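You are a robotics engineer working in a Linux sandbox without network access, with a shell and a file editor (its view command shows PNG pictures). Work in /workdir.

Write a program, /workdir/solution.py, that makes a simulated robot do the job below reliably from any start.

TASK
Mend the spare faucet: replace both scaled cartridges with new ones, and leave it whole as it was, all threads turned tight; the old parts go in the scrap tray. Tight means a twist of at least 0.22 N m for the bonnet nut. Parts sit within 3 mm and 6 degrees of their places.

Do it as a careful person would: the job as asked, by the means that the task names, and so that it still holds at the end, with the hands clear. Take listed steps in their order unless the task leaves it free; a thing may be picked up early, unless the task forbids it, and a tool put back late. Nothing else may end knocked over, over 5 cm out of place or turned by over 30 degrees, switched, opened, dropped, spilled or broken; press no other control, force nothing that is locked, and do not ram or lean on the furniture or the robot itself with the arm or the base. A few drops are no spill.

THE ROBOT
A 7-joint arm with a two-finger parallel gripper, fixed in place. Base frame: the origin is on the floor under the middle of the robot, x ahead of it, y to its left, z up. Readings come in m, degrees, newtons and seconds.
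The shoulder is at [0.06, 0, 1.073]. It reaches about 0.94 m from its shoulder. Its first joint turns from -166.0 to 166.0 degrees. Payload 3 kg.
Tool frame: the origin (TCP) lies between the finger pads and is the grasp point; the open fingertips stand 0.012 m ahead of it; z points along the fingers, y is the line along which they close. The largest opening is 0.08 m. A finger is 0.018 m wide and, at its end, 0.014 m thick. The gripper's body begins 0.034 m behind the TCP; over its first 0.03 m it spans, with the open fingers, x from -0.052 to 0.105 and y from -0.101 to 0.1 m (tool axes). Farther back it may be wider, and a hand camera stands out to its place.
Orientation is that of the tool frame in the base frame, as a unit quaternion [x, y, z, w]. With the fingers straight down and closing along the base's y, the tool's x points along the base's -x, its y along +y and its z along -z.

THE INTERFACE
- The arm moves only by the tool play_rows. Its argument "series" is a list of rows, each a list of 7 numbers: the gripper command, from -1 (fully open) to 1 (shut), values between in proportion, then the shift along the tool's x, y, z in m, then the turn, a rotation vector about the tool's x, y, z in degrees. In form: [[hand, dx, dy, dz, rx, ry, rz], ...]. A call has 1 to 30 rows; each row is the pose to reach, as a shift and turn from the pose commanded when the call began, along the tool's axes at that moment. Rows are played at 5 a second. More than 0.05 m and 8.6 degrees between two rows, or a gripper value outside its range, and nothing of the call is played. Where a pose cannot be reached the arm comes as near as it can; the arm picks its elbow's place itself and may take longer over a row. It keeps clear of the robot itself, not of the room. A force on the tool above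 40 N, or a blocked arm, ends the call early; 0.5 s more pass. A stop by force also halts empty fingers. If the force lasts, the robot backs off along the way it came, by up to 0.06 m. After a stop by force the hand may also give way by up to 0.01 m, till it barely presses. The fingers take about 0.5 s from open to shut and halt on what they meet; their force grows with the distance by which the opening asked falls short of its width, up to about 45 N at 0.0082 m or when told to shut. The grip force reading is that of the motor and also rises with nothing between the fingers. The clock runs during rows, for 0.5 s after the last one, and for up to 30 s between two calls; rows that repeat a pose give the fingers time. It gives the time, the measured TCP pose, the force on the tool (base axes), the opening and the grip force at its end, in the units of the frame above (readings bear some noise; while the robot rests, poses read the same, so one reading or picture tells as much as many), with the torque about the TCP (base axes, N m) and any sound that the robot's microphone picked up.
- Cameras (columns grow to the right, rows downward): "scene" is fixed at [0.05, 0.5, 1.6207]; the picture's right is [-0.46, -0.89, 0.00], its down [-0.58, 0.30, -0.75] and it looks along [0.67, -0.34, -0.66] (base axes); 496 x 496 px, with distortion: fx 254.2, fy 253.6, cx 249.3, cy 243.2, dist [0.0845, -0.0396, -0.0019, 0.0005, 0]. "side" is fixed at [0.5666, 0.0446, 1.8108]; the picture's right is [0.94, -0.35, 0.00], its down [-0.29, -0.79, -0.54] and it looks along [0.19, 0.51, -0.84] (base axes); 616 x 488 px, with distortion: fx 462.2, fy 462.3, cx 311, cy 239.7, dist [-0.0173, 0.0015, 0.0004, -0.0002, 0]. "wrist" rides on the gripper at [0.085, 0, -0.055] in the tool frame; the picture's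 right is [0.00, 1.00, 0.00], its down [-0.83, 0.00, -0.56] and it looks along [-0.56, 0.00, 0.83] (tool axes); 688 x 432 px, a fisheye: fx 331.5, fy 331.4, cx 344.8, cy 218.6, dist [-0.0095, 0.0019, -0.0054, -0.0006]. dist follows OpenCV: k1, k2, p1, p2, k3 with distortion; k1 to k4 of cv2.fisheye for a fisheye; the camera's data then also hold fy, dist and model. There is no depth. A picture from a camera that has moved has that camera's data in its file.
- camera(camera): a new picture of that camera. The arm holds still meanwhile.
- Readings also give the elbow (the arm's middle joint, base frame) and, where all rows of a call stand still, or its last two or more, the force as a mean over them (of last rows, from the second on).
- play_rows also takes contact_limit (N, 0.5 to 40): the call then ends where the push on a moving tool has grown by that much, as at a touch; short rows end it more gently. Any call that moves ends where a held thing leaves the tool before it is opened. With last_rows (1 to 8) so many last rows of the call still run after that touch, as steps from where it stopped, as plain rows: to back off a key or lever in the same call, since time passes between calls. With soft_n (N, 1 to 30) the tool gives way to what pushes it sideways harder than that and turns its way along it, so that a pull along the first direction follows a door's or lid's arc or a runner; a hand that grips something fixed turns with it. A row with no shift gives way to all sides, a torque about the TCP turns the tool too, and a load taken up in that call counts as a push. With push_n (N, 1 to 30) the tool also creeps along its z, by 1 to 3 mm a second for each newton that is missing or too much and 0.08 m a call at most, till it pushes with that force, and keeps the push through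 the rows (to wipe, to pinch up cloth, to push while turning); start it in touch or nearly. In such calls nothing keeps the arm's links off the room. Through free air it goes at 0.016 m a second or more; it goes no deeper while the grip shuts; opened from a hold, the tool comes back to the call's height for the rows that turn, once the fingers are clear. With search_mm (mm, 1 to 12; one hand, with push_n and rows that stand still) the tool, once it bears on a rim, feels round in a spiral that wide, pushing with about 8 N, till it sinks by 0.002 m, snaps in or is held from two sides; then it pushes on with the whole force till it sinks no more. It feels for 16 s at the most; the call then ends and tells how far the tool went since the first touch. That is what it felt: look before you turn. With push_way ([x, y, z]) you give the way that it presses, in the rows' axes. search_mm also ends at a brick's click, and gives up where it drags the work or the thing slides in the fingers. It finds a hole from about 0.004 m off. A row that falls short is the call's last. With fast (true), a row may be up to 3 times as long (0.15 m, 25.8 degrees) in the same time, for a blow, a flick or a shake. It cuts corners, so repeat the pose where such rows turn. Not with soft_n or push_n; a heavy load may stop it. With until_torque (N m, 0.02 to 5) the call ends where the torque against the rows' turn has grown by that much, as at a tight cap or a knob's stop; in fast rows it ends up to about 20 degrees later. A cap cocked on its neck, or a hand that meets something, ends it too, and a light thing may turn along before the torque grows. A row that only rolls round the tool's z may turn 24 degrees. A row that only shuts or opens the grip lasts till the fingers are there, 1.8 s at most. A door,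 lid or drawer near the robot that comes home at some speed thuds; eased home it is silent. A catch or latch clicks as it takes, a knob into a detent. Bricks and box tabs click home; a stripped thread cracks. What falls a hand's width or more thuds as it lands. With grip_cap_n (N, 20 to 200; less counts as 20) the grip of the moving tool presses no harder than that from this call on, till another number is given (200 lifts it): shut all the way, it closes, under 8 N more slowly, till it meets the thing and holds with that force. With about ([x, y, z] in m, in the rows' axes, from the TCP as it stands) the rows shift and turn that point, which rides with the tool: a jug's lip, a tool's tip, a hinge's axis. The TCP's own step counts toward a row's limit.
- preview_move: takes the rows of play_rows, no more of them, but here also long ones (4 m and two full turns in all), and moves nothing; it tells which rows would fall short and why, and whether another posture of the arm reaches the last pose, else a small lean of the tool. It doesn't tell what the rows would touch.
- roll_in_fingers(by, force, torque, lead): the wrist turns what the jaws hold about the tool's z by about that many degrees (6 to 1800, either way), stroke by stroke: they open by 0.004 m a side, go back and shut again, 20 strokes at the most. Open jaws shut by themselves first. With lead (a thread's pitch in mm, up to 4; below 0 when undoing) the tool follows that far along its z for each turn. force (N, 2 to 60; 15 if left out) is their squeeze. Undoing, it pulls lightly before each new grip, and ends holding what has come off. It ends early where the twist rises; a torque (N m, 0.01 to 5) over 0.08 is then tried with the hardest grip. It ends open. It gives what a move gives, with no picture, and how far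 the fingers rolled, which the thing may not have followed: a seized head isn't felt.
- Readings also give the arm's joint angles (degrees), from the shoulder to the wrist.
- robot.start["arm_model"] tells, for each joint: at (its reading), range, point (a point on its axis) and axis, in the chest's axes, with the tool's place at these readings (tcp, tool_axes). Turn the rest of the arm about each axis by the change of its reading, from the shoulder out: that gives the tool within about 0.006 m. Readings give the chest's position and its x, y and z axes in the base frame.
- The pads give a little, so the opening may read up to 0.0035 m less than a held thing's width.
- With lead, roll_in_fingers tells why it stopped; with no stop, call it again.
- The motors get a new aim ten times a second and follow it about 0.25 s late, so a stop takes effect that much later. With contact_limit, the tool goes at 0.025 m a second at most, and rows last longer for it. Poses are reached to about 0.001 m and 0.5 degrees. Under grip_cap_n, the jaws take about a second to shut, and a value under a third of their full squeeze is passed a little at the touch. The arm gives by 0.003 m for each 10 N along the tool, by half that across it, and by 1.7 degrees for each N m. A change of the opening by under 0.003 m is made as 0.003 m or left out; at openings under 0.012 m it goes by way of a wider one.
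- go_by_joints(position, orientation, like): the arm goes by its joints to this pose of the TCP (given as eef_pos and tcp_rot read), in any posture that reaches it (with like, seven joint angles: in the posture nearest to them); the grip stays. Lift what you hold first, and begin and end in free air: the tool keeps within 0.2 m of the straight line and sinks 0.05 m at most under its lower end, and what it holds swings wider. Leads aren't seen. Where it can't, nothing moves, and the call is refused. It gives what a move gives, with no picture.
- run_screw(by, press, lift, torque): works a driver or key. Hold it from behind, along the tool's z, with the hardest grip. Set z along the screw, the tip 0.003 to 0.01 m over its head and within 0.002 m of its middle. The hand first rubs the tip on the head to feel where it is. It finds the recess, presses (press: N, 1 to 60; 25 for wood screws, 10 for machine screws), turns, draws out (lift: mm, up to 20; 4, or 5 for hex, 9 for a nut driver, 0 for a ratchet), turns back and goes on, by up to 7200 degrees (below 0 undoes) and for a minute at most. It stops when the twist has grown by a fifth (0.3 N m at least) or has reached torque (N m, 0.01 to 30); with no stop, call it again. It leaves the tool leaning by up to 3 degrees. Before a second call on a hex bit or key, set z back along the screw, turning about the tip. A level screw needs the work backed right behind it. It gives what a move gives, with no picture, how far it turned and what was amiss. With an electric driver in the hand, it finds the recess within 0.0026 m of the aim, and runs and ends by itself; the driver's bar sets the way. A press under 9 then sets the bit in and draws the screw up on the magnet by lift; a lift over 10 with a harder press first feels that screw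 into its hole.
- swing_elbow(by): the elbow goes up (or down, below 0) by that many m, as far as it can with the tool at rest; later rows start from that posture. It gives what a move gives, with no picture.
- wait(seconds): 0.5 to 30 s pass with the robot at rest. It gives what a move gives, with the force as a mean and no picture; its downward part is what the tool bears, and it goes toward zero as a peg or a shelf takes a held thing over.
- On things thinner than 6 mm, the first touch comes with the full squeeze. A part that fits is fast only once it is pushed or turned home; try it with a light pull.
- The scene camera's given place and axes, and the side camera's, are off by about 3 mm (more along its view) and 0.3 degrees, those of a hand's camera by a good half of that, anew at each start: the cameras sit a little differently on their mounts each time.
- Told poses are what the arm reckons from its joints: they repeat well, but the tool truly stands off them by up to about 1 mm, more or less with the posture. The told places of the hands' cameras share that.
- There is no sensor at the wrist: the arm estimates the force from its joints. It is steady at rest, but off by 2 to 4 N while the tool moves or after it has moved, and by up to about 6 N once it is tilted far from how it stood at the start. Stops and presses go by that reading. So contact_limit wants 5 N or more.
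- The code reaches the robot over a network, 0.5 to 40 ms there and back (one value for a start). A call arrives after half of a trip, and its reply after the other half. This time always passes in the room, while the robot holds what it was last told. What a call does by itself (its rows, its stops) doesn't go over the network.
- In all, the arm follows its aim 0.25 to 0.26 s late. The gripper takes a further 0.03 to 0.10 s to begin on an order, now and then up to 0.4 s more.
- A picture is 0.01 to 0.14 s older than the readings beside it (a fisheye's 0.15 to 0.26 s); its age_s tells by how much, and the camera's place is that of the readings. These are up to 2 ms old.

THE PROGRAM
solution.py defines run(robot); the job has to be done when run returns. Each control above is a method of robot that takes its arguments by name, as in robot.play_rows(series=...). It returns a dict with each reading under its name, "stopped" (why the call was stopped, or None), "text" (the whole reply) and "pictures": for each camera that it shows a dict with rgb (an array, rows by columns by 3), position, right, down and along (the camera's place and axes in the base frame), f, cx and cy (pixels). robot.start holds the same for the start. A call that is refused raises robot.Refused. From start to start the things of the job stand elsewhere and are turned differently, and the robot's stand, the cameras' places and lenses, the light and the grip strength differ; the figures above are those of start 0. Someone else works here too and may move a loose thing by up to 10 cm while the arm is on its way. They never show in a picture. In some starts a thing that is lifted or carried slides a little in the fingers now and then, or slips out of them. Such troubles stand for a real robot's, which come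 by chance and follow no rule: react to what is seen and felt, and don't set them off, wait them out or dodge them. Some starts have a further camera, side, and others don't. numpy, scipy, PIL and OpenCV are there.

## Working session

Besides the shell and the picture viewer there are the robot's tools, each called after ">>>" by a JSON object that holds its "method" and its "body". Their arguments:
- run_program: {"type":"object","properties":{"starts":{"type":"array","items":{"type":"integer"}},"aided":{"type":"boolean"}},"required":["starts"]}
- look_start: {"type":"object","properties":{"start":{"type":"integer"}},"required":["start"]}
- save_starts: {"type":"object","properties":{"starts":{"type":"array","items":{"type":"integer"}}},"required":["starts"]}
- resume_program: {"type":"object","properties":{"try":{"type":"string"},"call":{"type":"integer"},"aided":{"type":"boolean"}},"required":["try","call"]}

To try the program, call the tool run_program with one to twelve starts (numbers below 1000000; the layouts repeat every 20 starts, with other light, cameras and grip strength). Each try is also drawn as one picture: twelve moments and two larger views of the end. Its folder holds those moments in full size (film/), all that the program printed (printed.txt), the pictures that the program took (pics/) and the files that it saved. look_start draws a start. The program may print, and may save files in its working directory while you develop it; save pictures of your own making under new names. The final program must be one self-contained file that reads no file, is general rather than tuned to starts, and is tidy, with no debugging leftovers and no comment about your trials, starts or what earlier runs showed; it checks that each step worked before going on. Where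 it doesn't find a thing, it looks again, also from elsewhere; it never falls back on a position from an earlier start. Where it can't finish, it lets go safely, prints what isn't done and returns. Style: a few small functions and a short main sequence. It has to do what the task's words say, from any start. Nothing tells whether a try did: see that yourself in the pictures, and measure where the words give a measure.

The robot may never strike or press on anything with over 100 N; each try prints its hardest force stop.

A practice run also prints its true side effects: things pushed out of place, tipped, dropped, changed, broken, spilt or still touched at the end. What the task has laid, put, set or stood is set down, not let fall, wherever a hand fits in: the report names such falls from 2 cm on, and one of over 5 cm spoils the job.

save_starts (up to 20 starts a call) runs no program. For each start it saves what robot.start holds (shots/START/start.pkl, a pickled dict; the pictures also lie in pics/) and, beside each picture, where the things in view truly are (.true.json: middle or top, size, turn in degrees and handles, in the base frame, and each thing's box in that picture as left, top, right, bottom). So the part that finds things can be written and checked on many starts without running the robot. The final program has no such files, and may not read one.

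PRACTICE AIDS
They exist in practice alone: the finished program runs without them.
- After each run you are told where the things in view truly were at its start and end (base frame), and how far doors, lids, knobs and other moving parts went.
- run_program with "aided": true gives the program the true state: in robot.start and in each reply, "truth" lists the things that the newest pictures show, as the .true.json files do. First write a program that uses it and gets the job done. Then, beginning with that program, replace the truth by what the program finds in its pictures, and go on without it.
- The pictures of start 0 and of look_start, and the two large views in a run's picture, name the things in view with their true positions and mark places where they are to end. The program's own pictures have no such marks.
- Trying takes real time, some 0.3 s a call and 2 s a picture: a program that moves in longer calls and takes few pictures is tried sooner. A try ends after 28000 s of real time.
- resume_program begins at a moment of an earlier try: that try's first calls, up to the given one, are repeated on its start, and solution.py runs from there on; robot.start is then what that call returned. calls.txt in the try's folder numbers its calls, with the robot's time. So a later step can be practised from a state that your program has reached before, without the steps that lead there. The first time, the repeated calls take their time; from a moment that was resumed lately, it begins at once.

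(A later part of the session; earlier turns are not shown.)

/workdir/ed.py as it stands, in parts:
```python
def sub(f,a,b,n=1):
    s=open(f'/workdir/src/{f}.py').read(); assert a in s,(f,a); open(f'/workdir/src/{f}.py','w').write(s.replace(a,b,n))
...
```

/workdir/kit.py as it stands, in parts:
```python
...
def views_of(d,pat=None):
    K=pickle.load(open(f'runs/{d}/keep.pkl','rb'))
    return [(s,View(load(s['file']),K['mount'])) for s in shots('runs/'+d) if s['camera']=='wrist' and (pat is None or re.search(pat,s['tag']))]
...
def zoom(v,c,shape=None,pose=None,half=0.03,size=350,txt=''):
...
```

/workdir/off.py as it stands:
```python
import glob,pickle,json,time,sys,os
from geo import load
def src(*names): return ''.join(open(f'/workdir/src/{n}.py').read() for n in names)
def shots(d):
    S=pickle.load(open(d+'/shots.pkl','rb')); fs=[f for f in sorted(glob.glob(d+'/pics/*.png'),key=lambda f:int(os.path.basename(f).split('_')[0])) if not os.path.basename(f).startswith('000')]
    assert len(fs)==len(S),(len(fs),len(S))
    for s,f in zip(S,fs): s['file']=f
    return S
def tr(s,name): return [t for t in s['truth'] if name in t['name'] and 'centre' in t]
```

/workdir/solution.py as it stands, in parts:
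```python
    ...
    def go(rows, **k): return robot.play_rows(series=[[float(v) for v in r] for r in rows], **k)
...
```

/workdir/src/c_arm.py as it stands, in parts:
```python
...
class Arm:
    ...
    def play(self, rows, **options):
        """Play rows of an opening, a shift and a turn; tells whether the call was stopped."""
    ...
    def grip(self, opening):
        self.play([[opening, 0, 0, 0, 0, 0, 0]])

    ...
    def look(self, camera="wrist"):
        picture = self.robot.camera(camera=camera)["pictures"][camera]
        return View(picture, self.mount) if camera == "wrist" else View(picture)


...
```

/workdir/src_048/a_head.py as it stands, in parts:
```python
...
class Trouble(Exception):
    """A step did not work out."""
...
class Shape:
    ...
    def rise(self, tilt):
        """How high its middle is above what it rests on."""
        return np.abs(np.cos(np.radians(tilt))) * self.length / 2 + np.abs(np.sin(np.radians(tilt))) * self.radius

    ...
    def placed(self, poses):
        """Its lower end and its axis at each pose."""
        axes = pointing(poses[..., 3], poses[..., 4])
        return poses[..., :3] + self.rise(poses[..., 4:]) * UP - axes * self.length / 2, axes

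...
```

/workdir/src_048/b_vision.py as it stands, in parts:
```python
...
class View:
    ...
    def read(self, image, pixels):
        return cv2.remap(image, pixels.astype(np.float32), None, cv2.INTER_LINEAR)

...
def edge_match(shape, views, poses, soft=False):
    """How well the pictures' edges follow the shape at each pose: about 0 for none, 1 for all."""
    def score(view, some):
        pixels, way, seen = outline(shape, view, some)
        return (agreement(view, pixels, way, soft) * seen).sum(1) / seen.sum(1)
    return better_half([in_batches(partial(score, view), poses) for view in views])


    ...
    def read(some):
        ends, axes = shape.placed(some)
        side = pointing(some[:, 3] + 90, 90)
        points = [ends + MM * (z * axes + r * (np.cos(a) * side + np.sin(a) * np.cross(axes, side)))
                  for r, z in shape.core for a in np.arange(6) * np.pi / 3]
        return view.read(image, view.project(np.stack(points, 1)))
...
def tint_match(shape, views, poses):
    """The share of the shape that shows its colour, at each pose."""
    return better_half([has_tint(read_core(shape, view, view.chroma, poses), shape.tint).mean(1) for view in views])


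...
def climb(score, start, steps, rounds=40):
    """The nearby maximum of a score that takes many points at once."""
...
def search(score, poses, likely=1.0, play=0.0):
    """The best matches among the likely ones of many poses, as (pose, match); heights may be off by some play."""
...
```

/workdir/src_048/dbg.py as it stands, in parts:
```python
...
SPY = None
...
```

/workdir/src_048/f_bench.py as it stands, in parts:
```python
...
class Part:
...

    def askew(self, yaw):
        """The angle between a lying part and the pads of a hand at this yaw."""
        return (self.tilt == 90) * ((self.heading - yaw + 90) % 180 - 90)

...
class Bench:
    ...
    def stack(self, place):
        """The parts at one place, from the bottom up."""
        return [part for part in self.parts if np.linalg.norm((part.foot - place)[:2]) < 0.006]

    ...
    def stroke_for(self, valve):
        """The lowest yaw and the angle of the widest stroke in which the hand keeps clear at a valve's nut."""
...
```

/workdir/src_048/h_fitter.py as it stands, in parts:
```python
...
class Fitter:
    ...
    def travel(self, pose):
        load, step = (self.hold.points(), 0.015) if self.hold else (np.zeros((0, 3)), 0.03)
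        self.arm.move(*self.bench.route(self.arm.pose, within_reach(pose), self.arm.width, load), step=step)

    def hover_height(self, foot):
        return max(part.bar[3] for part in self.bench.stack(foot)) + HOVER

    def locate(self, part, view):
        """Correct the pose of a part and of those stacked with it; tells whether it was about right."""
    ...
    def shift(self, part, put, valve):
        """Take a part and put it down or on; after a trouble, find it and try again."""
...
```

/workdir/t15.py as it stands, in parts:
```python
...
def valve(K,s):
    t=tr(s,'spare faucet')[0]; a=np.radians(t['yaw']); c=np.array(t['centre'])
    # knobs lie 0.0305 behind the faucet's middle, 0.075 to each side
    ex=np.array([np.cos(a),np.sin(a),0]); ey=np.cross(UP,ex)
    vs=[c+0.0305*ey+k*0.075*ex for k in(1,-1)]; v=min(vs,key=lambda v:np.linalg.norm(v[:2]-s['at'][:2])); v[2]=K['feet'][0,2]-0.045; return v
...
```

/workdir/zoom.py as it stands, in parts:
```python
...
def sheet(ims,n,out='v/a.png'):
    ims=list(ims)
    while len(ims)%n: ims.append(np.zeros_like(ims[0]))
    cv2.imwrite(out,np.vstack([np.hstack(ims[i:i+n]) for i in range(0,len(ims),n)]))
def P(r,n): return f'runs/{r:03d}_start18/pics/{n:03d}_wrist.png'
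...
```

>>> {"method": "resume_program", "body": {"try": "048_start508", "call": 369, "aided": true}}

```text
start 508: the program ran to its end; ended at 684 s after 12 calls; force stops 0; side effects: fc knob hot broken; fc sleeve hot is still touched; picture: runs/051_start508/film.png
truly, at the start (base frame, m): spare faucet middle [0.498, 0.506, 0.919], turned -107.0 degrees; brass cartridge middle [0.469, 0.694, 0.894], turned 10.0 degrees; trim sleeve middle [0.549, 0.569, 0.928], turned -107.0 degrees; brass cartridge middle [0.421, 0.735, 0.894], turned -73.0 degrees; trim sleeve middle [0.504, 0.426, 0.928], turned -107.0 degrees; hot knob middle [0.549, 0.569, 0.968], turned -107.0 degrees; cold knob middle [0.504, 0.426, 0.968], turned -107.0 degrees; scrap tray top [0.529, 0.273, 0.864], turned -93.0 degrees; scrap tray middle [0.529, 0.273, 0.872], turned -93.0 degrees
truly, at the end (base frame, m): spare faucet middle [0.496, 0.506, 0.919], turned -106.0 degrees; brass cartridge middle [0.546, 0.57, 0.94], turned 9.0 degrees; trim sleeve middle [0.544, 0.569, 0.951], turned -90.0 degrees; brass cartridge middle [0.421, 0.735, 0.894], turned -73.0 degrees; trim sleeve middle [0.504, 0.426, 0.928], turned -106.0 degrees; hot knob middle [7.046, -14.918, -60.001], turned -3.0 degrees; cold knob middle [0.504, 0.426, 0.968], turned -106.0 degrees; scaled cartridge middle [0.532, 0.273, 0.898], turned -108.0 degrees; scrap tray top [0.529, 0.273, 0.864], turned -93.0 degrees; cartridge holder middle [0.555, 0.695, 0.871], turned -90.0 degrees; vitamin tablet middle [0.676, 0.624, 0.867], turned -90.0 degrees; vitamin tablet middle [0.676, 0.652, 0.867], turned -90.0 degrees; tablet dish middle [0.69, 0.65, 0.868], turned -90.0 degrees; calcium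 tablet middle [0.704, 0.624, 0.867], turned -90.0 degrees; vitamin tablet middle [0.676, 0.68, 0.867], turned -90.0 degrees; calcium tablet middle [0.704, 0.652, 0.867], turned -90.0 degrees
truly, parts that move: tablet press lever turns from 0 (shut) to 95 (open) degrees: 95 at the start, 95 to 95 on the way, 95 at the end; saturday morning lid turns from 0 (shut) to 110 (open) degrees: -0 at the start, -0 to -0 on the way, -0 at the end; top right bench drawer slides from 0 (shut) to 359 (open) mm: 0 at the start, 0 to 0 on the way, 0 at the end; mirror dimmer turns from 0 (shut) to 120 (open) degrees: 0 at the start, 0 to 0 on the way, 0 at the end; friday morning lid turns from 0 (shut) to 110 (open) degrees: -0 at the start, -0 to -0 on the way, -0 at the end; thursday morning lid turns from 0 (shut) to 110 (open) degrees: -0 at the start, -0 to -0 on the way, -0 at the end
open 0.05 [0.5484, 0.5692, 0.9417] [0.1, -0.3, 1.1] 0.05 None
open 0.054 [0.549, 0.569, 0.9416] [2.9, -0.6, 1.0] 0.0538 None
open 0.058 [0.5503, 0.5689, 0.9419] [5.4, 0.4, 0.9] 0.0569 None
open 0.062 [0.5521, 0.5689, 0.9419] [4.9, 1.3, 1.1] 0.0617 None
roll [0.5514, 0.5689, 0.9425] [9.2, 3.6, 0.7] 0.0611 None
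[('spare faucet', [0.497, 0.506, 0.919], 0, -106.0), ('trim sleeve', [0.545, 0.57, 0.93], 3, -90.0), ('trim sleeve', [0.504, 0.426, 0.928], 0, -106.0)]
shut [0.5479, 0.5697, 0.9417] [-1.9, -0.1, 0.5] 0.0473 None
open [0.5504, 0.5688, 0.942] [2.7, -0.3, 0.5] 0.0598 None
down [0.5504, 0.5688, 0.9419] [1.5, -2.0, 10.9] 0.0598 None
rest [0.5504, 0.5689, 0.9419] [1.6, -1.9, 11.0] 0.0598 None
up [0.5498, 0.5686, 0.9639] [3.7, 1.1, -2.3] 0.0596 None
[('spare faucet', [0.496, 0.506, 0.919], 0, -106.0), ('trim sleeve', [0.544, 0.569, 0.951], 2, -90.0), ('trim sleeve', [0.504, 0.426, 0.928], 0, -106.0)]
```

```bash
cd /workdir && cat ed.py mx.sh src/x_exp.py && cat > e28.py <<'E'
from ed import *
sub('f_bench', '''    def askew(self, yaw):
''', '''    def split(self):
        """Make a knob and sleeve two parts."""
        knob = replace(self, shape=KNOBS[TRIMS.index(self.shape)], foot=self.foot + SLEEVE.length * UP)
        self.pieces = replace(self, shape=SLEEVE), knob
        return self.pieces

    def askew(self, yaw):
''')
E
PYTHONPATH=. python3 e28.py && cat > src/x_exp.py <<'E'


def mend(fitter, valve):
    arm, bench = fitter.arm, fitter.bench; valve = bench.valves[0]
    trim = bench.stack(valve.foot)[-1]; bench.parts.remove(trim); bench.parts += trim.split(); sleeve, knob = trim.pieces
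    fitter.shift(knob, fitter.park, valve)
    yaw, angle = bench.stroke_for(valve.foot); rng = np.random.default_rng(0)
    arm.grip(0.06); fitter.travel(np.r_[valve.foot[:2], fitter.hover_height(valve.foot), yaw + angle / 2, 0]); fitter.locate(sleeve, arm.look())
    for cap, h, n in ((20, 47.5, 25), (20, 42, 40), (20, 36, 60), (200, 47.5, 60), (200, 42, 50), (200, 36, 60)):
        W = []; SPY.tag = f'exp {cap} {h}'
        for i in range(n):
            arm.go(np.r_[sleeve.foot + h * MM * UP + rng.normal(0, 0.0005, 3), yaw + rng.uniform(0.3, 0.7) * angle, 0], contact_limit=12)
            idle = np.array(arm.reply['wrist_force'])
            arm.play([[0] * 7], grip_cap_n=cap)
            arm.play([[0, 0, 0, -d, 0, 0, 0] for d in (0.008, 0.008, 0.003, 0, -0.001)]); W.append(arm.width * 1000)
            arm.grip(0.064)
            if np.linalg.norm((arm.reply['wrist_force'] - idle)[:2]) > 4:
                print('CAUGHT?', cap, h, i, W[-1], arm.reply['wrist_force'])
                if np.linalg.norm(arm.at[:2] - sleeve.foot[:2]) > 0.002: raise Trouble('caught')
        print(cap, h, np.round(np.percentile(W, [0, 25, 50, 75, 100]), 1), arm.reply['time'])
    raise Trouble('done')
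E
cat src/[a-i]_*.py src/dbg.py src/x_exp.py > solution.py
```

```text
def sub(f,a,b,n=1):
    s=open(f'/workdir/src/{f}.py').read(); assert a in s,(f,a); open(f'/workdir/src/{f}.py','w').write(s.replace(a,b,n))
def between(f,a,b,new):
    s=open(f'/workdir/src/{f}.py').read(); i=s.index(a); j=s.index(b,i) if b else len(s); open(f'/workdir/src/{f}.py','w').write(s[:i]+new+s[j:])
#!/bin/bash
cd /workdir; cat src/[a-h]_*.py src/x_exp.py src/dbg.py > solution.py; python3 -m py_compile solution.py


def run(robot):
    arm = Arm(robot); arm.opening = 0
    z = arm.at[2]; p = arm.at.copy()
    arm.play([[0, 0, 0, 0, 0, 0, 0]] * 2, push_n=7, search_mm=3)
    print((arm.at - p) * 1000, arm.reply['wrist_force'], arm.reply['time'], arm.reply['stopped'], [l for l in arm.reply['text'].split('\n') if 'felt' in l or 'search' in l or 'sank' in l])
    arm.look()
    print([(t['name'], t['centre'], t.get('tilt')) for t in SPY.truth if 'nut' in t['name'] or 'faucet' in t['name']])
```

>>> {"method": "run_program", "body": {"starts": [15,508], "aided": true}}

```text
start 15: the program ran to its end; ended at 1571 s after 1232 calls; force stops 0; side effects: none; picture: runs/052_start15/film.png
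truly, at the start (base frame, m): spare faucet middle [0.561, 0.344, 0.919], turned -90.0 degrees; brass cartridge middle [0.517, 0.544, 0.894], turned 35.0 degrees; trim sleeve middle [0.592, 0.419, 0.928], turned -90.0 degrees; brass cartridge middle [0.466, 0.582, 0.894], turned -33.0 degrees; trim sleeve middle [0.591, 0.269, 0.928], turned -90.0 degrees; hot knob middle [0.592, 0.419, 0.968], turned -90.0 degrees; cold knob middle [0.591, 0.269, 0.968], turned -90.0 degrees; scrap tray top [0.517, 0.126, 0.864], turned -84.0 degrees; scrap tray middle [0.517, 0.126, 0.872], turned -84.0 degrees
truly, at the end (base frame, m): spare faucet middle [0.563, 0.338, 0.919], turned -90.0 degrees; brass cartridge middle [0.517, 0.544, 0.894], turned 35.0 degrees; trim sleeve middle [0.593, 0.412, 0.928], turned -90.0 degrees; brass cartridge middle [0.466, 0.582, 0.894], turned -33.0 degrees; trim sleeve middle [0.591, 0.263, 0.928], turned -78.0 degrees; hot knob middle [0.593, 0.412, 0.968], turned -90.0 degrees; bonnet nut middle [0.592, 0.262, 0.931], turned -79.0 degrees; cold knob middle [0.481, 0.258, 0.877], turned -76.0 degrees; scaled cartridge middle [0.592, 0.263, 0.94], turned -90.0 degrees; scrap tray top [0.517, 0.126, 0.864], turned -84.0 degrees; glass blending bowl middle [0.762, 0.272, 0.885], turned -90.0 degrees; scrap tray middle [0.517, 0.126, 0.872], turned -84.0 degrees; salt crock middle [0.768, 0.135, 0.898], turned -90.0 degrees; tablet press middle [0.8, 0.38, 0.886], turned -90.0 degrees; vitamin tablet middle [0.726, 0.474, 0.867], turned -90.0 degrees; calcium tablet middle [0.754, 0.474, 0.867], turned -90.0 degrees
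truly, parts that move: tablet press lever turns from 0 (shut) to 95 (open) degrees: 95 at the start, 95 to 95 on the way, 95 at the end; saturday morning lid turns from 0 (shut) to 110 (open) degrees: -0 at the start, -0 to -0 on the way, -0 at the end; friday morning lid turns from 0 (shut) to 110 (open) degrees: -0 at the start, -0 to -0 on the way, -0 at the end; top right bench drawer slides from 0 (shut) to 359 (open) mm: 0 at the start, 0 to 0 on the way, 0 at the end
20 47.5 [46.  46.5 47.  47.5 47.5] 204.9
20 42 [46.  47.  47.5 47.5 47.8] 407.6
20 36 [46.  46.4 47.3 47.5 47.8] 718.5
200 47.5 [45.5 46.5 47.  47.  47.3] 1017.2
200 42 [46.  46.2 47.  47.3 47.5] 1268.0
200 36 [45.7 46.  46.6 47.3 47.5] 1567.8
Not mended: the cold and the hot side, because done.
cpu 20

start 508: the program ran to its end; ended at 1393 s after 1115 calls; force stops 0; side effects: none; picture: runs/052_start508/film.png
truly, at the start (base frame, m): spare faucet middle [0.498, 0.506, 0.919], turned -107.0 degrees; brass cartridge middle [0.469, 0.694, 0.894], turned 10.0 degrees; trim sleeve middle [0.549, 0.569, 0.928], turned -107.0 degrees; brass cartridge middle [0.421, 0.735, 0.894], turned -73.0 degrees; trim sleeve middle [0.504, 0.426, 0.928], turned -107.0 degrees; hot knob middle [0.549, 0.569, 0.968], turned -107.0 degrees; cold knob middle [0.504, 0.426, 0.968], turned -107.0 degrees; scrap tray top [0.529, 0.273, 0.864], turned -93.0 degrees; scrap tray middle [0.529, 0.273, 0.872], turned -93.0 degrees
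truly, at the end (base frame, m): spare faucet middle [0.496, 0.503, 0.919], turned -108.0 degrees; brass cartridge middle [0.469, 0.694, 0.894], turned 10.0 degrees; trim sleeve middle [0.548, 0.566, 0.928], turned -108.0 degrees; brass cartridge middle [0.421, 0.735, 0.894], turned -73.0 degrees; trim sleeve middle [0.5, 0.424, 0.928], turned -82.0 degrees; hot knob middle [0.548, 0.566, 0.968], turned -108.0 degrees; bonnet nut middle [0.501, 0.423, 0.931], turned -83.0 degrees; cold knob middle [0.413, 0.354, 0.877], turned -107.0 degrees; scaled cartridge middle [0.501, 0.423, 0.94], turned -108.0 degrees; scrap tray top [0.529, 0.273, 0.864], turned -93.0 degrees; scrap tray middle [0.529, 0.273, 0.872], turned -93.0 degrees; glass blending bowl middle [0.712, 0.422, 0.885], turned -90.0 degrees; salt crock middle [0.718, 0.285, 0.898], turned -90.0 degrees; vitamin tablet middle [0.676, 0.624, 0.867], turned -90.0 degrees; top right bench drawer middle [0.566, 0.496, 0.714], slid to 0.0 (shut 0.0, open 0.359); tablet press middle [0.75, 0.53, 0.886], turned -90.0 degrees
truly, parts that move: tablet press lever turns from 0 (shut) to 95 (open) degrees: 95 at the start, 95 to 95 on the way, 95 at the end; saturday morning lid turns from 0 (shut) to 110 (open) degrees: -0 at the start, -0 to -0 on the way, -0 at the end; top right bench drawer slides from 0 (shut) to 359 (open) mm: 0 at the start, 0 to 0 on the way, 0 at the end
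20 47.5 [46.2 46.4 47.  47.5 47.5] 198.3
20 42 [46.2 46.8 47.5 47.6 47.7] 396.4
20 36 [46.2 46.8 47.5 47.7 47.9] 693.1
200 47.5 [45.8 46.4 46.8 47.  47.3] 990.3
200 42 [46.  46.6 47.  47.3 47.5] 1238.5
CAUGHT? 200 36 30 46.199999999999996 [5.8, -2.1, 2.5]
Not mended: the cold and the hot side, because caught.
cpu 20
```

```bash
cd /workdir && cat > t58.py <<'E'
from kit import *
from multiprocessing import Pool
def job(d):
    cv2.setNumThreads(1); out=[]
    log=open(f'runs/{d}/log.txt').read()
    for s,v in views_of(d,r'grasp'):
        m=re.search(rf"#{s['call']} \[\d+\] see (.*?) (\[.*?\]) moved .* match (\S+)",log)
        if not m: continue
        sh={x.name:x for x in (OLD,NEW,NUT,SLEEVE,*KNOBS,*TRIMS)}.get(m.group(1))
        if sh is None or sh.tint is None: continue
        out.append((sh.name,float(m.group(3)),float(tint_match(sh,[v],np.array([eval(m.group(2))]))[0]),d,s['call']))
    return out
with Pool(2) as P: R=sum(P.map(job,[os.path.basename(d) for p in sys.argv[1:] for d in sorted(glob.glob(f'runs/{p}*'))],1),[])
for n in sorted({r[0] for r in R}):
    a=np.array([r[1:3] for r in R if r[0]==n]); print(n,len(a),np.percentile(a[:,0],[0,10,50]),np.percentile(a[:,1],[0,10,50]),[(r[3][4:],r[4],round(r[1],2),round(r[2],2)) for r in R if r[0]==n and r[2]<0.6][:8])
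E
python3 t58.py 048 042 041; grep -h 'see .* knob and' runs/0{38,39,40}_*/log.txt | awk '{print $(NF)}' | grep -E '^0\.' | sort -n | head -8 | tr '\n' ' '
```

```text
bonnet nut 99 [0.062 0.304 0.639] [0.   0.   0.75] [('start500', 53, 0.66, 0.42), ('start500', 194, 0.68, 0.58), ('start500', 392, 0.59, 0.42), ('start502', 53, 0.65, 0.58), ('start502', 156, 0.56, 0.42), ('start502', 352, 0.48, 0.42), ('start503', 54, 0.64, 0.42), ('start504', 52, 0.63, 0.58)]
cold knob and sleeve 19 [0.538 0.569 0.654] [0.667 0.667 1.   ] []
hot knob 14 [0.106 0.15  0.205] [0.   0.   0.25] [('start506', 278, 0.23, 0.5), ('start506', 281, 0.24, 0.5), ('start506', 351, 0.18, 0.5), ('start508', 375, 0.18, 0.0), ('start508', 405, 0.16, 0.0), ('start508', 435, 0.15, 0.0), ('start508', 466, 0.39, 0.0), ('start508', 469, 0.17, 0.0)]
hot knob and sleeve 34 [0.343 0.579 0.684] [0.5 1.  1. ] [('start508', 201, 0.53, 0.5)]
new cartridge 35 [0.127 0.426 0.533] [0.    0.611 0.833] [('start500', 166, 0.49, 0.56), ('start10', 162, 0.13, 0.0), ('start10', 192, 0.47, 0.56)]
0.1564 0.4775 0.5255 0.5337 0.5684 0.5759 0.5792 0.5798 
```

```bash
cd /workdir && cat > t59.py <<'E'
from kit import *
V=[v for s,v in views_of('048_start506','recover') if 320<s['call']<=347]; print(len(V))
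sc=partial(edge_match,KNOB,V)
best=[]
for h in range(0,360,30):
    p,m=climb(sc,[0.479,0.625,0.855,h,40],[0.002,0.002,0.002,8,6],6); best.append((m,p))
best.sort(key=lambda x:-x[0]); print(best[:2]); p=best[0][1]; print('middle z',p[2]+KNOB.rise(p[4])-0.86, KNOB.placed(p))
ims=[zoom(v,p[:3]+KNOB.rise(p[4])*UP,KNOB,p) for v in V[::3]]
V=[v for s,v in views_of('048_start506','recover') if 215<s['call']<=241]
q=np.array([0.4827,0.6198,0.86,279.75,90.0]); ims+=[zoom(v,q[:3]+0.022*UP,KNOB,q) for v in V[5:9]]
for r in np.arange(7,16,1.):
    print(r,edge_match(replace(KNOB,drums=((r,0,0.1),(0.01,31.7,31.8),(21.9,10,10.1))),V,q[None]).round(2),end='; ')
sheet(ims,4)
E
python3 t59.py
```

```text
0
[(np.float64(nan), array([ 0.479,  0.625,  0.855,  0.   , 40.   ])), (np.float64(nan), array([ 0.479,  0.625,  0.855, 30.   , 40.   ]))]
middle z 0.021257155297726982 (array([0.469, 0.625, 0.869]), array([0.643, 0.   , 0.766]))
7.0 nan; 8.0 nan; 9.0 nan; 10.0 nan; 11.0 nan; 12.0 nan; 13.0 nan; 14.0 nan; 15.0 nan; <string>:228: RuntimeWarning: Mean of empty slice.
numpy/_core/_methods.py:144: RuntimeWarning: invalid value encountered in scalar divide
  ret = ret.dtype.type(ret / rcount)
Traceback (most recent call last):
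  File "/workdir/t59.py", line 13, in <module>
    sheet(ims,4)
    ~~~~~^^^^^^^
  File "/workdir/zoom.py", line 16, in sheet
    cv2.imwrite(out,np.vstack([np.hstack(ims[i:i+n]) for i in range(0,len(ims),n)]))
                    ~~~~~~~~~^^^^^^^^^^^^^^^^^^^^^^^^^^^^^^^^^^^^^^^^^^^^^^^^^^^^^^
ValueError: need at least one array to concatenate
```

View /workdir/v/a.png

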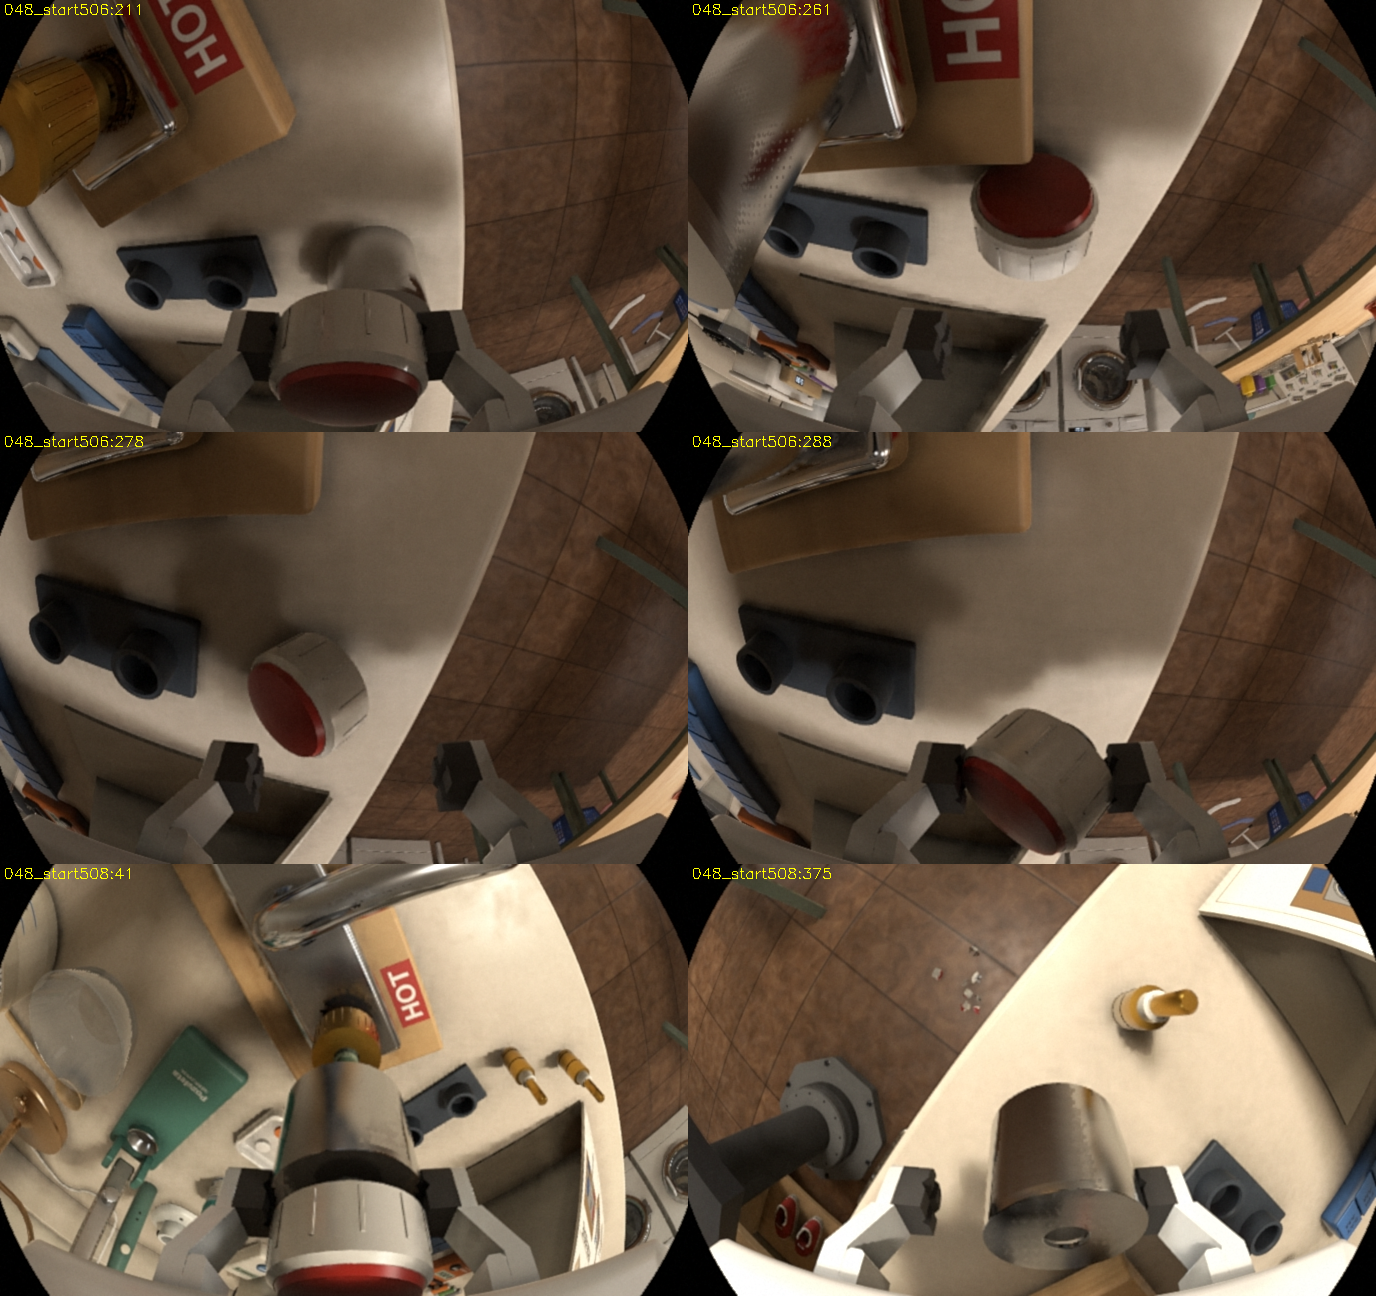

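```bash
cd /workdir && wc -l src/*.py && cat src/h_fitter.py src/i_main.py
```

```text
  132 src/a_head.py
  224 src/b_vision.py
  149 src/c_arm.py
   40 src/d_stereo.py
   42 src/dbg.py
  117 src/e_chart.py
  454 src/f_bench.py
   85 src/g_survey.py
  349 src/h_fitter.py
   37 src/i_main.py
   33 src/x_drop.py
   21 src/x_exp.py
    2 src/x_survey.py
 1685 total


# ----------------------------------------------------------------- handling

class Fitter:
    """Takes parts, carries them and puts them down or on."""

    def __init__(self, arm, bench):
        self.arm, self.bench, self.hold = arm, bench, None

    @property
    def carrying(self):
        return self.hold is not None and self.hold.part not in self.bench.parts and self.arm.width > 0.004

    def travel(self, pose):
        load, step = (self.hold.points(), 0.015) if self.hold else (np.zeros((0, 3)), 0.03)
        self.arm.move(*self.bench.route(self.arm.pose, within_reach(pose), self.arm.width, load), step=step)

    def hover_height(self, foot):
        return max(part.bar[3] for part in self.bench.stack(foot)) + HOVER

    def locate(self, part, view):
        """Correct the pose of a part and of those stacked with it; tells whether it was about right."""
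        stack = self.bench.stack(part.foot)
        seen = stack[0] if part.shape.slender else part     # a cartridge can lean in its valve
        pose, match = fit(self.bench.look_of(seen), [view], seen.pose, 0.03 if part.shape in TRIMS else 0.015)
        shift = pose - seen.pose
        say('see', seen.shape.name, pose, 'moved', shift[:2] * 1000, 'match', match, terr(part.shape, pose[:3]))
        if match < 0.18:
            raise Trouble(f"the {part.shape.name} is not where it was")
        for other in stack:
            other.foot, other.heading = other.foot + shift[:3], other.heading + shift[3]
        return np.linalg.norm(shift[:2]) < 0.005 and abs(shift[3]) < 6

    def grasp(self, part, yaw=None):
        """Look at a part from close by, and shut the fingers on it."""
        arm, shape = self.arm, part.shape
        SPY.tag = 'grasp ' + shape.name  # DBG
        for _ in range(3):
            pose, room = self.bench.grip_for(part) if yaw is None else (np.r_[part.foot + shape.grip * MM * UP, yaw, 0], TIGHT)
            say('grip', shape.name, pose, room, 'part', part.pose)
            if not room:
                raise Trouble(f"the hand has no room at the {shape.name}")
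            arm.grip(part.opening(pose[3]))
            self.travel(np.r_[pose[:2], self.hover_height(part.foot), pose[3:]])
            before = part.pose
            if self.locate(part, arm.look()):
                break
        pose = pose + part.pose - before
        arm.settle(np.r_[pose[:2], arm.at[2] - 0.008, pose[3:]])
        if not any(arm.sink_to(pose, 8) < 0.0035 for _ in range(2)):
            raise Trouble(f"the fingers did not get down to the {shape.name}")
        arm.grip(0)
        if not min(shape.width * MM, shape.length) - 0.004 < arm.width < part.opening(pose[3]) - 0.007:
            raise Trouble(f"the fingers missed the {shape.name}")
        self.hold, part.yaw = Hold(part, arm.pose, arm.width), pose[3]

    def check_hold(self):
        """See that the part is still in the fingers, and how; gives the picture."""
        if not self.carrying:
            raise Trouble("the part slipped out of the fingers")
        if abs(self.arm.width - self.hold.width) > 0.0025:
            self.hold.width = self.arm.width
            raise Trouble("the part has shifted in the fingers")
        view = self.arm.look()
        say('nominal', self.hold.middle * 1000, self.hold.lean, terr(self.hold.shape, self.arm.at + self.arm.axes @ self.hold.middle - self.hold.shape.length / 2 * UP))
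        self.hold.correct(view, self.arm.pose)
        return view

    def unscrew(self, nut):
        """Undo the nut stroke by stroke, until it follows a light pull."""
        arm = self.arm
        yaw, angle = self.bench.stroke_for(nut.foot)
        say('stroke', yaw, angle)
        self.grasp(nut, yaw)
        SPY.tag = 'unscrew'  # DBG
        for turned in range(angle, 1800, angle):
            arm.roll(-angle, -angle * PITCH, step=7 if turned == angle else 22)
            if turned > THREAD - 80:
                height = arm.at[2]
                arm.roll(0, -0.004)
                if arm.at[2] > height + 0.003:
                    return
                arm.roll(0, 0.004)
            arm.regrip(angle)
        raise Trouble("the nut does not come off")

    def work_loose(self, cartridge):
        """Twist a cartridge to and fro while drawing it up, so that its seals let go before the faucet lifts."""
        arm = self.arm
        yaw, angle = self.bench.stroke_for(cartridge.foot)
        self.grasp(cartridge, yaw)
        SPY.tag = 'loosen'  # DBG
        self.hold.doubtful = cartridge.shape is NEW     # it only comes out again if it went in askew
        clear, half = arm.at[2] + 0.019, min(angle / 2, 22)
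        for _ in range(8):
            turns = np.array([half, 2 * half, half, 0] * 4)
            arm.move(np.r_[arm.at, yaw, 0])
            arm.play([[0, 0, 0, -0.0006 * i, 0, 0, -turn] for i, turn in enumerate(turns, 1)], contact_limit=10)
            if arm.at[2] > clear:
                return
        raise Trouble(f"the {cartridge.shape.name} is stuck")

    def take(self, part):
        """Get a part off its place and draw it straight up, clear of what it sat on."""
        arm, fitted = self.arm, self.bench.fitted(part)
        if fitted and part.shape is NUT:
            self.unscrew(part)
        elif fitted and part.shape.slender:
            self.work_loose(part)
        else:
            self.grasp(part)
        SPY.tag = 'lift ' + part.shape.name  # DBG
        start = arm.pose
        if all(arm.go(arm.pose + pull * RISE, contact_limit=35) or arm.reply["wrist_force"][2] < -10 for pull in (0.012, 0.005)):
            arm.go(arm.pose - 0.017 * RISE, contact_limit=30)
            raise Trouble(f"the {part.shape.name} is stuck")
        self.bench.parts.remove(part)
        self.draw_up(part.foot)
        self.check_hold()

    def draw_up(self, place):
        """Raise the held part straight up, clear of a place and of what stands on it."""
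        pose = self.arm.pose
        top = max([place[2] + 0.018, *[other.bar[3] for other in self.bench.stack(place)]])
        height = self.hold.over(np.r_[pose[:2], top + 0.014, pose[3:]])[2]
        self.arm.move(np.r_[pose[:2], max(height, pose[2]), pose[3:]], step=0.015)

    def lower(self, spot, force, beyond=0.008):
        """Go down until the held part bears, or a little beyond a spot; gives how far it is above the spot."""
        arm, pose = self.arm, self.hold.over(spot)
        lowest = np.r_[pose[:2], max(pose[2] - beyond, self.bench.floor + lowest_grip(pose[4]) - 0.006), pose[3:]]
        arm.settle(np.r_[pose[:2], arm.at[2] - 0.012, pose[3:]])
        for _ in range(3):
            before = arm.at[2]
            arm.sink_to(lowest, force)
            if arm.at[2] < pose[2] + 0.003 or arm.at[2] > before - 0.001 or arm.reply["wrist_force"][2] > force / 2:
                break
        say('gap', (arm.at - pose[:3]) * 1000)
        return arm.at[2] - pose[2]

    def release(self, foot, tilt=0):
        """Let the held part go, and draw the hand up off it."""
        arm, part = self.arm, self.hold.part
        arm.grip(self.hold.opening)
        part.turned += arm.yaw - part.yaw
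        part.foot, part.heading, part.tilt = foot, arm.yaw + self.hold.swivel + 180 * (tilt < 0), abs(tilt)
        self.hold, part.yaw, part.missed, part.astray = None, arm.yaw, (), False
        self.bench.parts.append(part)
        arm.move(np.r_[arm.at[:2], self.hover_height(foot), arm.yaw, arm.lean], step=0.015)

    def set_down(self, free, near):
        """Set the held part on a free place; tries elsewhere unless it bears at the counter's height."""
        hold, gaps = self.hold, []
        SPY.tag = 'set ' + hold.shape.name  # DBG
        for _ in range(4):
            spot = self.bench.spot_for(hold, free, near, self.arm.yaw)
            self.travel(hold.over(spot) + (HOVER + 0.005) * RISE)
            self.check_hold()
            tilt, spot[4], tip = hold.setting()
            gap = self.lower(spot, 5, 0.04)
            slid = any(abs(gap - other) < 0.002 for other in gaps)      # it bears as early in another place
            if self.arm.reply["stopped"] and (gap < 0.006 or slid):
                return self.release(spot[:3] + hold.shape.drift(tilt, tip) * pointing(spot[3], 90), tilt)
            gaps.append(gap)
            self.arm.move(hold.over(spot) + 0.06 * RISE)
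            free = free & (np.linalg.norm(PLACES - spot[:2], axis=2) > 0.025)
        raise Trouble(f"the {hold.shape.name} does not get down to the counter")

    def park(self, valve):
        """Set the held part down near a valve; the nut, which rolls easily, away from the counter's edge."""
        near = np.r_[valve.foot[:2], self.bench.floor] + 0.07 * self.bench.back * (self.hold.shape is NUT)
        self.set_down(self.bench.free(), near)

    def right(self, valve, suits):
        """Set the held part down and take it again, until it is upright at a lean of the hand that suits."""
        part = self.hold.part
        for _ in range(7):
            if not self.hold.doubtful and suits(self.hold.lean):
                return
            self.park(valve)
            self.take(part)
        raise Trouble(f"the {part.shape.name} does not come upright")

    def scrap(self, valve):
        """Stand the held part in the tray, after a look that the tray is still there."""
        bench = self.bench
        self.right(valve, lambda lean: abs(lean) < 17)
        SPY.tag = 'tray'  # DBG
        inside = (depth_inside(bench.tray) > 0.006) & (relief([part.bar for part in bench.parts]) == 0)
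        middle = np.r_[PLACES[bench.tray].mean(0), bench.floor + TRAY_FLOOR]
        spot = bench.spot_for(self.hold, inside, middle, self.arm.yaw)
        self.travel(self.hold.over(spot) + 0.085 * RISE)
        if not bench.shows_tray(self.check_hold(), spot):
            raise Trouble("the scrap tray is not where it was")
        self.set_down(inside, middle)

    def seat_on(self, valve):
        return np.r_[valve.foot[:2], self.bench.floor + self.hold.shape.seat * MM]

    def offer(self, valve, yaw, force, play):
        """Bring the held part over a valve and lower it on, until it is within some play of its seat."""
        arm, hold = self.arm, self.hold
        SPY.tag = 'offer ' + hold.shape.name  # DBG
        for nudge in (0, 0, 0.002, -0.002):
            for _ in range(3):
                self.travel(hold.over(np.r_[valve.foot[:2], self.hover_height(valve.foot), yaw, hold.lean]))
                if self.locate(self.bench.stack(valve.foot)[-1], self.check_hold()):
                    break
            if hold.doubtful:
                raise Trouble(f"the {hold.shape.name} has slid in the fingers")
            spot = np.r_[self.seat_on(valve) + nudge * hand_axes(yaw)[:, 0], yaw, hold.lean]
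            gap = self.lower(spot, force)
            if play < gap < 0.014 and abs(hold.lean) < 2:
                arm.feel_in()
                say('felt', (arm.pose - hold.over(spot))[:3] * 1000)
                gap = arm.at[2] - hold.over(spot)[2] - 0.002    # it may hang a little lower than it seems to
            if gap < play:
                return
            arm.move(np.r_[arm.at[:2], hold.over(spot)[2] + 0.05, arm.yaw, arm.lean])
        raise Trouble(f"the {hold.shape.name} does not go on")

    def push_on(self, valve):
        """Set the held part on a valve, turned as it was at the start, and press it home with the fingertips."""
        def grip(lean):
            return self.bench.grip_for(Part(shape, self.seat_on(valve), yaw=part.yaw - part.turned), [lean])
        arm, part, shape = self.arm, self.hold.part, self.hold.shape
        self.right(valve, lambda lean: abs(lean) < 2 or abs(lean) < 32 and grip(lean)[1] >= FAIR)
        pose, _ = grip(self.hold.lean)
        self.offer(valve, pose[3], 8, 0.0205 if shape is NEW else 0.004)
        SPY.tag = 'push'  # DBG
        if shape is NEW:
            arm.press(arm.at[2] - self.hold.over(np.r_[self.seat_on(valve), pose[3:]])[2], 22)
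        self.release(self.seat_on(valve))
        if shape is SLEEVE:
            return
        if abs(arm.lean) > 2:
            self.travel(np.r_[part.foot[:2], self.hover_height(part.foot), self.bench.grip_for(part, [0])[0][3:]])
        top = part.foot + (shape.length + (-0.0005 if shape is NEW else 0.0022)) * UP
        for force in (25, 29):
            proud = feel_top(arm, top, force) - top[2]
            say('top', shape.name, proud)
            if -0.003 < proud < 0.0015:
                return
        part.foot = part.foot + max(proud, 0) * UP
        raise Trouble(f"the {shape.name} is not home")

    def wind_up(self, idle, last_yaw):
        """Turn on in small steps, past a corner of the nut if the fingers slip; tells whether it bore the full twist."""
        arm, twists = self.arm, [0]
        while len(twists) < 18 and arm.yaw > last_yaw:
            arm.roll(2)
            twists.append(arm.reply["moment"][2] - idle)
            if np.mean(twists[-2:]) > FULL_TWIST or twists[-1] > 1.4 * FULL_TWIST:
                say('wind', idle, np.array(twists[1:]), 'tight')
                arm.roll(-1)
                return True
        say('wind', idle, np.array(twists[1:]))
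        return False

    def screw_on(self, valve):
        """Set the held nut on its thread, run it down and tighten it."""
        arm = self.arm
        self.right(valve, lambda lean: abs(lean) < 2)
        yaw, angle = self.bench.stroke_for(valve.foot)
        self.offer(valve, yaw + angle, 6, 0.0075)
        SPY.tag = 'screw'  # DBG
        turned, tight, idle = 0, False, []
        while not tight and turned < 1800:
            if turned:
                height = self.seat_on(valve)[2] + NUT.grip * MM + max(THREAD - turned, 0) * PITCH
                arm.regrip(arm.yaw - yaw - angle, np.clip(arm.at[2] - height - 0.001, 0, 0.003))
            idle.append(arm.reply["moment"][2])
            start, near = arm.yaw, turned + angle > THREAD - 100
            turn = start - yaw - 8 * near
            stopped = arm.roll(turn, turn * PITCH, step=5 if near else 22, until_torque=0.25 if near else 0.45)
            tight = stopped and self.wind_up(np.median(idle), yaw)
            turned += max(start - arm.yaw, 1)
        say('turned', turned, arm.reply['moment'])
        self.release(self.seat_on(valve))
        if not tight or turned < THREAD - 360:
            raise Trouble("the nut did not run down its thread")

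    # ------------------------------------------------------- after a trouble

    def let_go(self, valve):
        """Get the hand free: park what it carries, or open it and draw it up."""
        arm = self.arm
        if self.carrying:
            self.draw_up(valve.foot if np.linalg.norm((arm.at - valve.foot)[:2]) < 0.03 else np.r_[arm.at[:2], self.bench.floor])
            return self.park(valve)
        self.hold = None
        arm.grip(max(arm.opening, arm.width + GAPE))
        arm.move(arm.pose + 0.04 * RISE, step=0.015)

    def find(self, part, views, earlier, valve):
        """Put a missing part on the chart where the pictures show it; tells whether they do."""
        bench = self.bench
        pose, match = bench.whereabouts(part, views, earlier, valve)
        if match < (0.35 if part.shape in (NUT, *TRIMS) else 0.2):
            return False
        levels = np.r_[bench.floor + np.array([HOLDER_FLOOR, TRAY_FLOOR * bench.tray[cells(pose)], part.shape.seat * MM]), pose[2]]
        plays = [0.002 * (part.shape is NEW and not pose[4]), 0.006, 0.002, 1]
        part.foot = np.r_[pose[:2], levels[(np.abs(levels - pose[2]) < plays).argmax()]]
        part.heading, part.tilt, part.astray = *pose[3:], True
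        bench.parts.append(part)
        return True

    def recover(self, part, valve):
        """Get the hand free, look the bench over again and find the part, or its pieces."""
        arm, bench = self.arm, self.bench
        SPY.tag = 'recover'  # DBG
        toward = np.clip(arm.at - bench.stations[-1, :3], -0.1, 0.1) * [1, 1, 0]
        part.missed += (arm.yaw,) * (part in bench.parts)
        self.let_go(valve)
        missing = part.pieces or [part]
        views = look_from(arm, bench.stations, self.travel)
        earlier = [View(picture, arm.mount) for picture in bench.pictures]
        bench.parts = [other for other in bench.parts if other not in missing]
        if not part.pieces and part.shape in TRIMS and not self.find(part, views, earlier, valve):
            missing = part.pieces = Part(SLEEVE, part.foot), Part(KNOBS[TRIMS.index(part.shape)], part.foot)
        missing = [lost for lost in missing if lost not in bench.parts and not self.find(lost, views, earlier, valve)]
        if missing:
            some = np.flatnonzero(bench.room(bench.stations + upright(toward), 0.08, bench.parts) >= GOOD)
            more = look_from(arm, bench.stations[some] + upright(toward), self.travel)
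            missing = [lost for lost in missing if not self.find(lost, more, [earlier[i] for i in some], valve)]
        if missing:
            raise Trouble(f"the {missing[0].shape.name} is nowhere to be seen")
        bench.chart(views, surface_points(views[:HIGH]))

    def shift(self, part, put, valve):
        """Take a part and put it down or on; after a trouble, find it and try again."""
        for attempt in range(6):
            try:
                if attempt:
                    self.recover(part, valve)
                if part.pieces or part.shape is OLD and self.bench.tray[cells(part.foot)]:
                    break
                for other in self.bench.in_the_way(part) if part.astray else ():
                    self.shift(other, self.park, valve)
                self.take(part)
                return put(valve)
            except Trouble as trouble:
                say('TROUBLE', SPY.tag, trouble)
                print(f"Trouble with the {part.shape.name}: {trouble}.")
        else:
            raise Trouble(f"the {part.shape.name} could not be dealt with")
        for piece in part.pieces:
            self.shift(piece, put, valve)


# ------------------------------------------------------------------ the job

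def mend(fitter, valve):
    """Replace the cartridge of one valve, and put that side together again."""
    _, old, nut, trim = fitter.bench.stack(valve.foot)
    fitter.shift(trim, fitter.park, valve)
    fitter.shift(nut, fitter.park, valve)
    fitter.shift(old, fitter.scrap, valve)
    *in_the_way, new = fitter.bench.spares_to_take(valve)
    for spare in in_the_way:
        fitter.shift(spare, fitter.park, valve)
    fitter.shift(new, fitter.push_on, valve)
    fitter.shift(nut, fitter.screw_on, valve)
    fitter.shift(trim, fitter.push_on, valve)


def stand_clear(arm):
    """Set down whatever the fingers still hold, and draw the hand up."""
    if arm.opening == 0 and arm.width > 0.004:
        arm.go(arm.pose - 0.2 * RISE, contact_limit=6)
        arm.grip(arm.width + GAPE)
    arm.go(arm.pose + 0.06 * RISE, contact_limit=10)


def run(robot):
    arm, undone = Arm(robot), ["cold", "hot"]
    try:
        fitter = Fitter(arm, get_bearings(arm))
        for valve in fitter.bench.valves[::-1]:
            mend(fitter, valve)
            undone.pop()
        print("Both cartridges are replaced.")
    except (Trouble, robot.Refused) as trouble:
        print(f"Not mended: the {' and the '.join(undone)} side, because {trouble}.")
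    stand_clear(arm)
```

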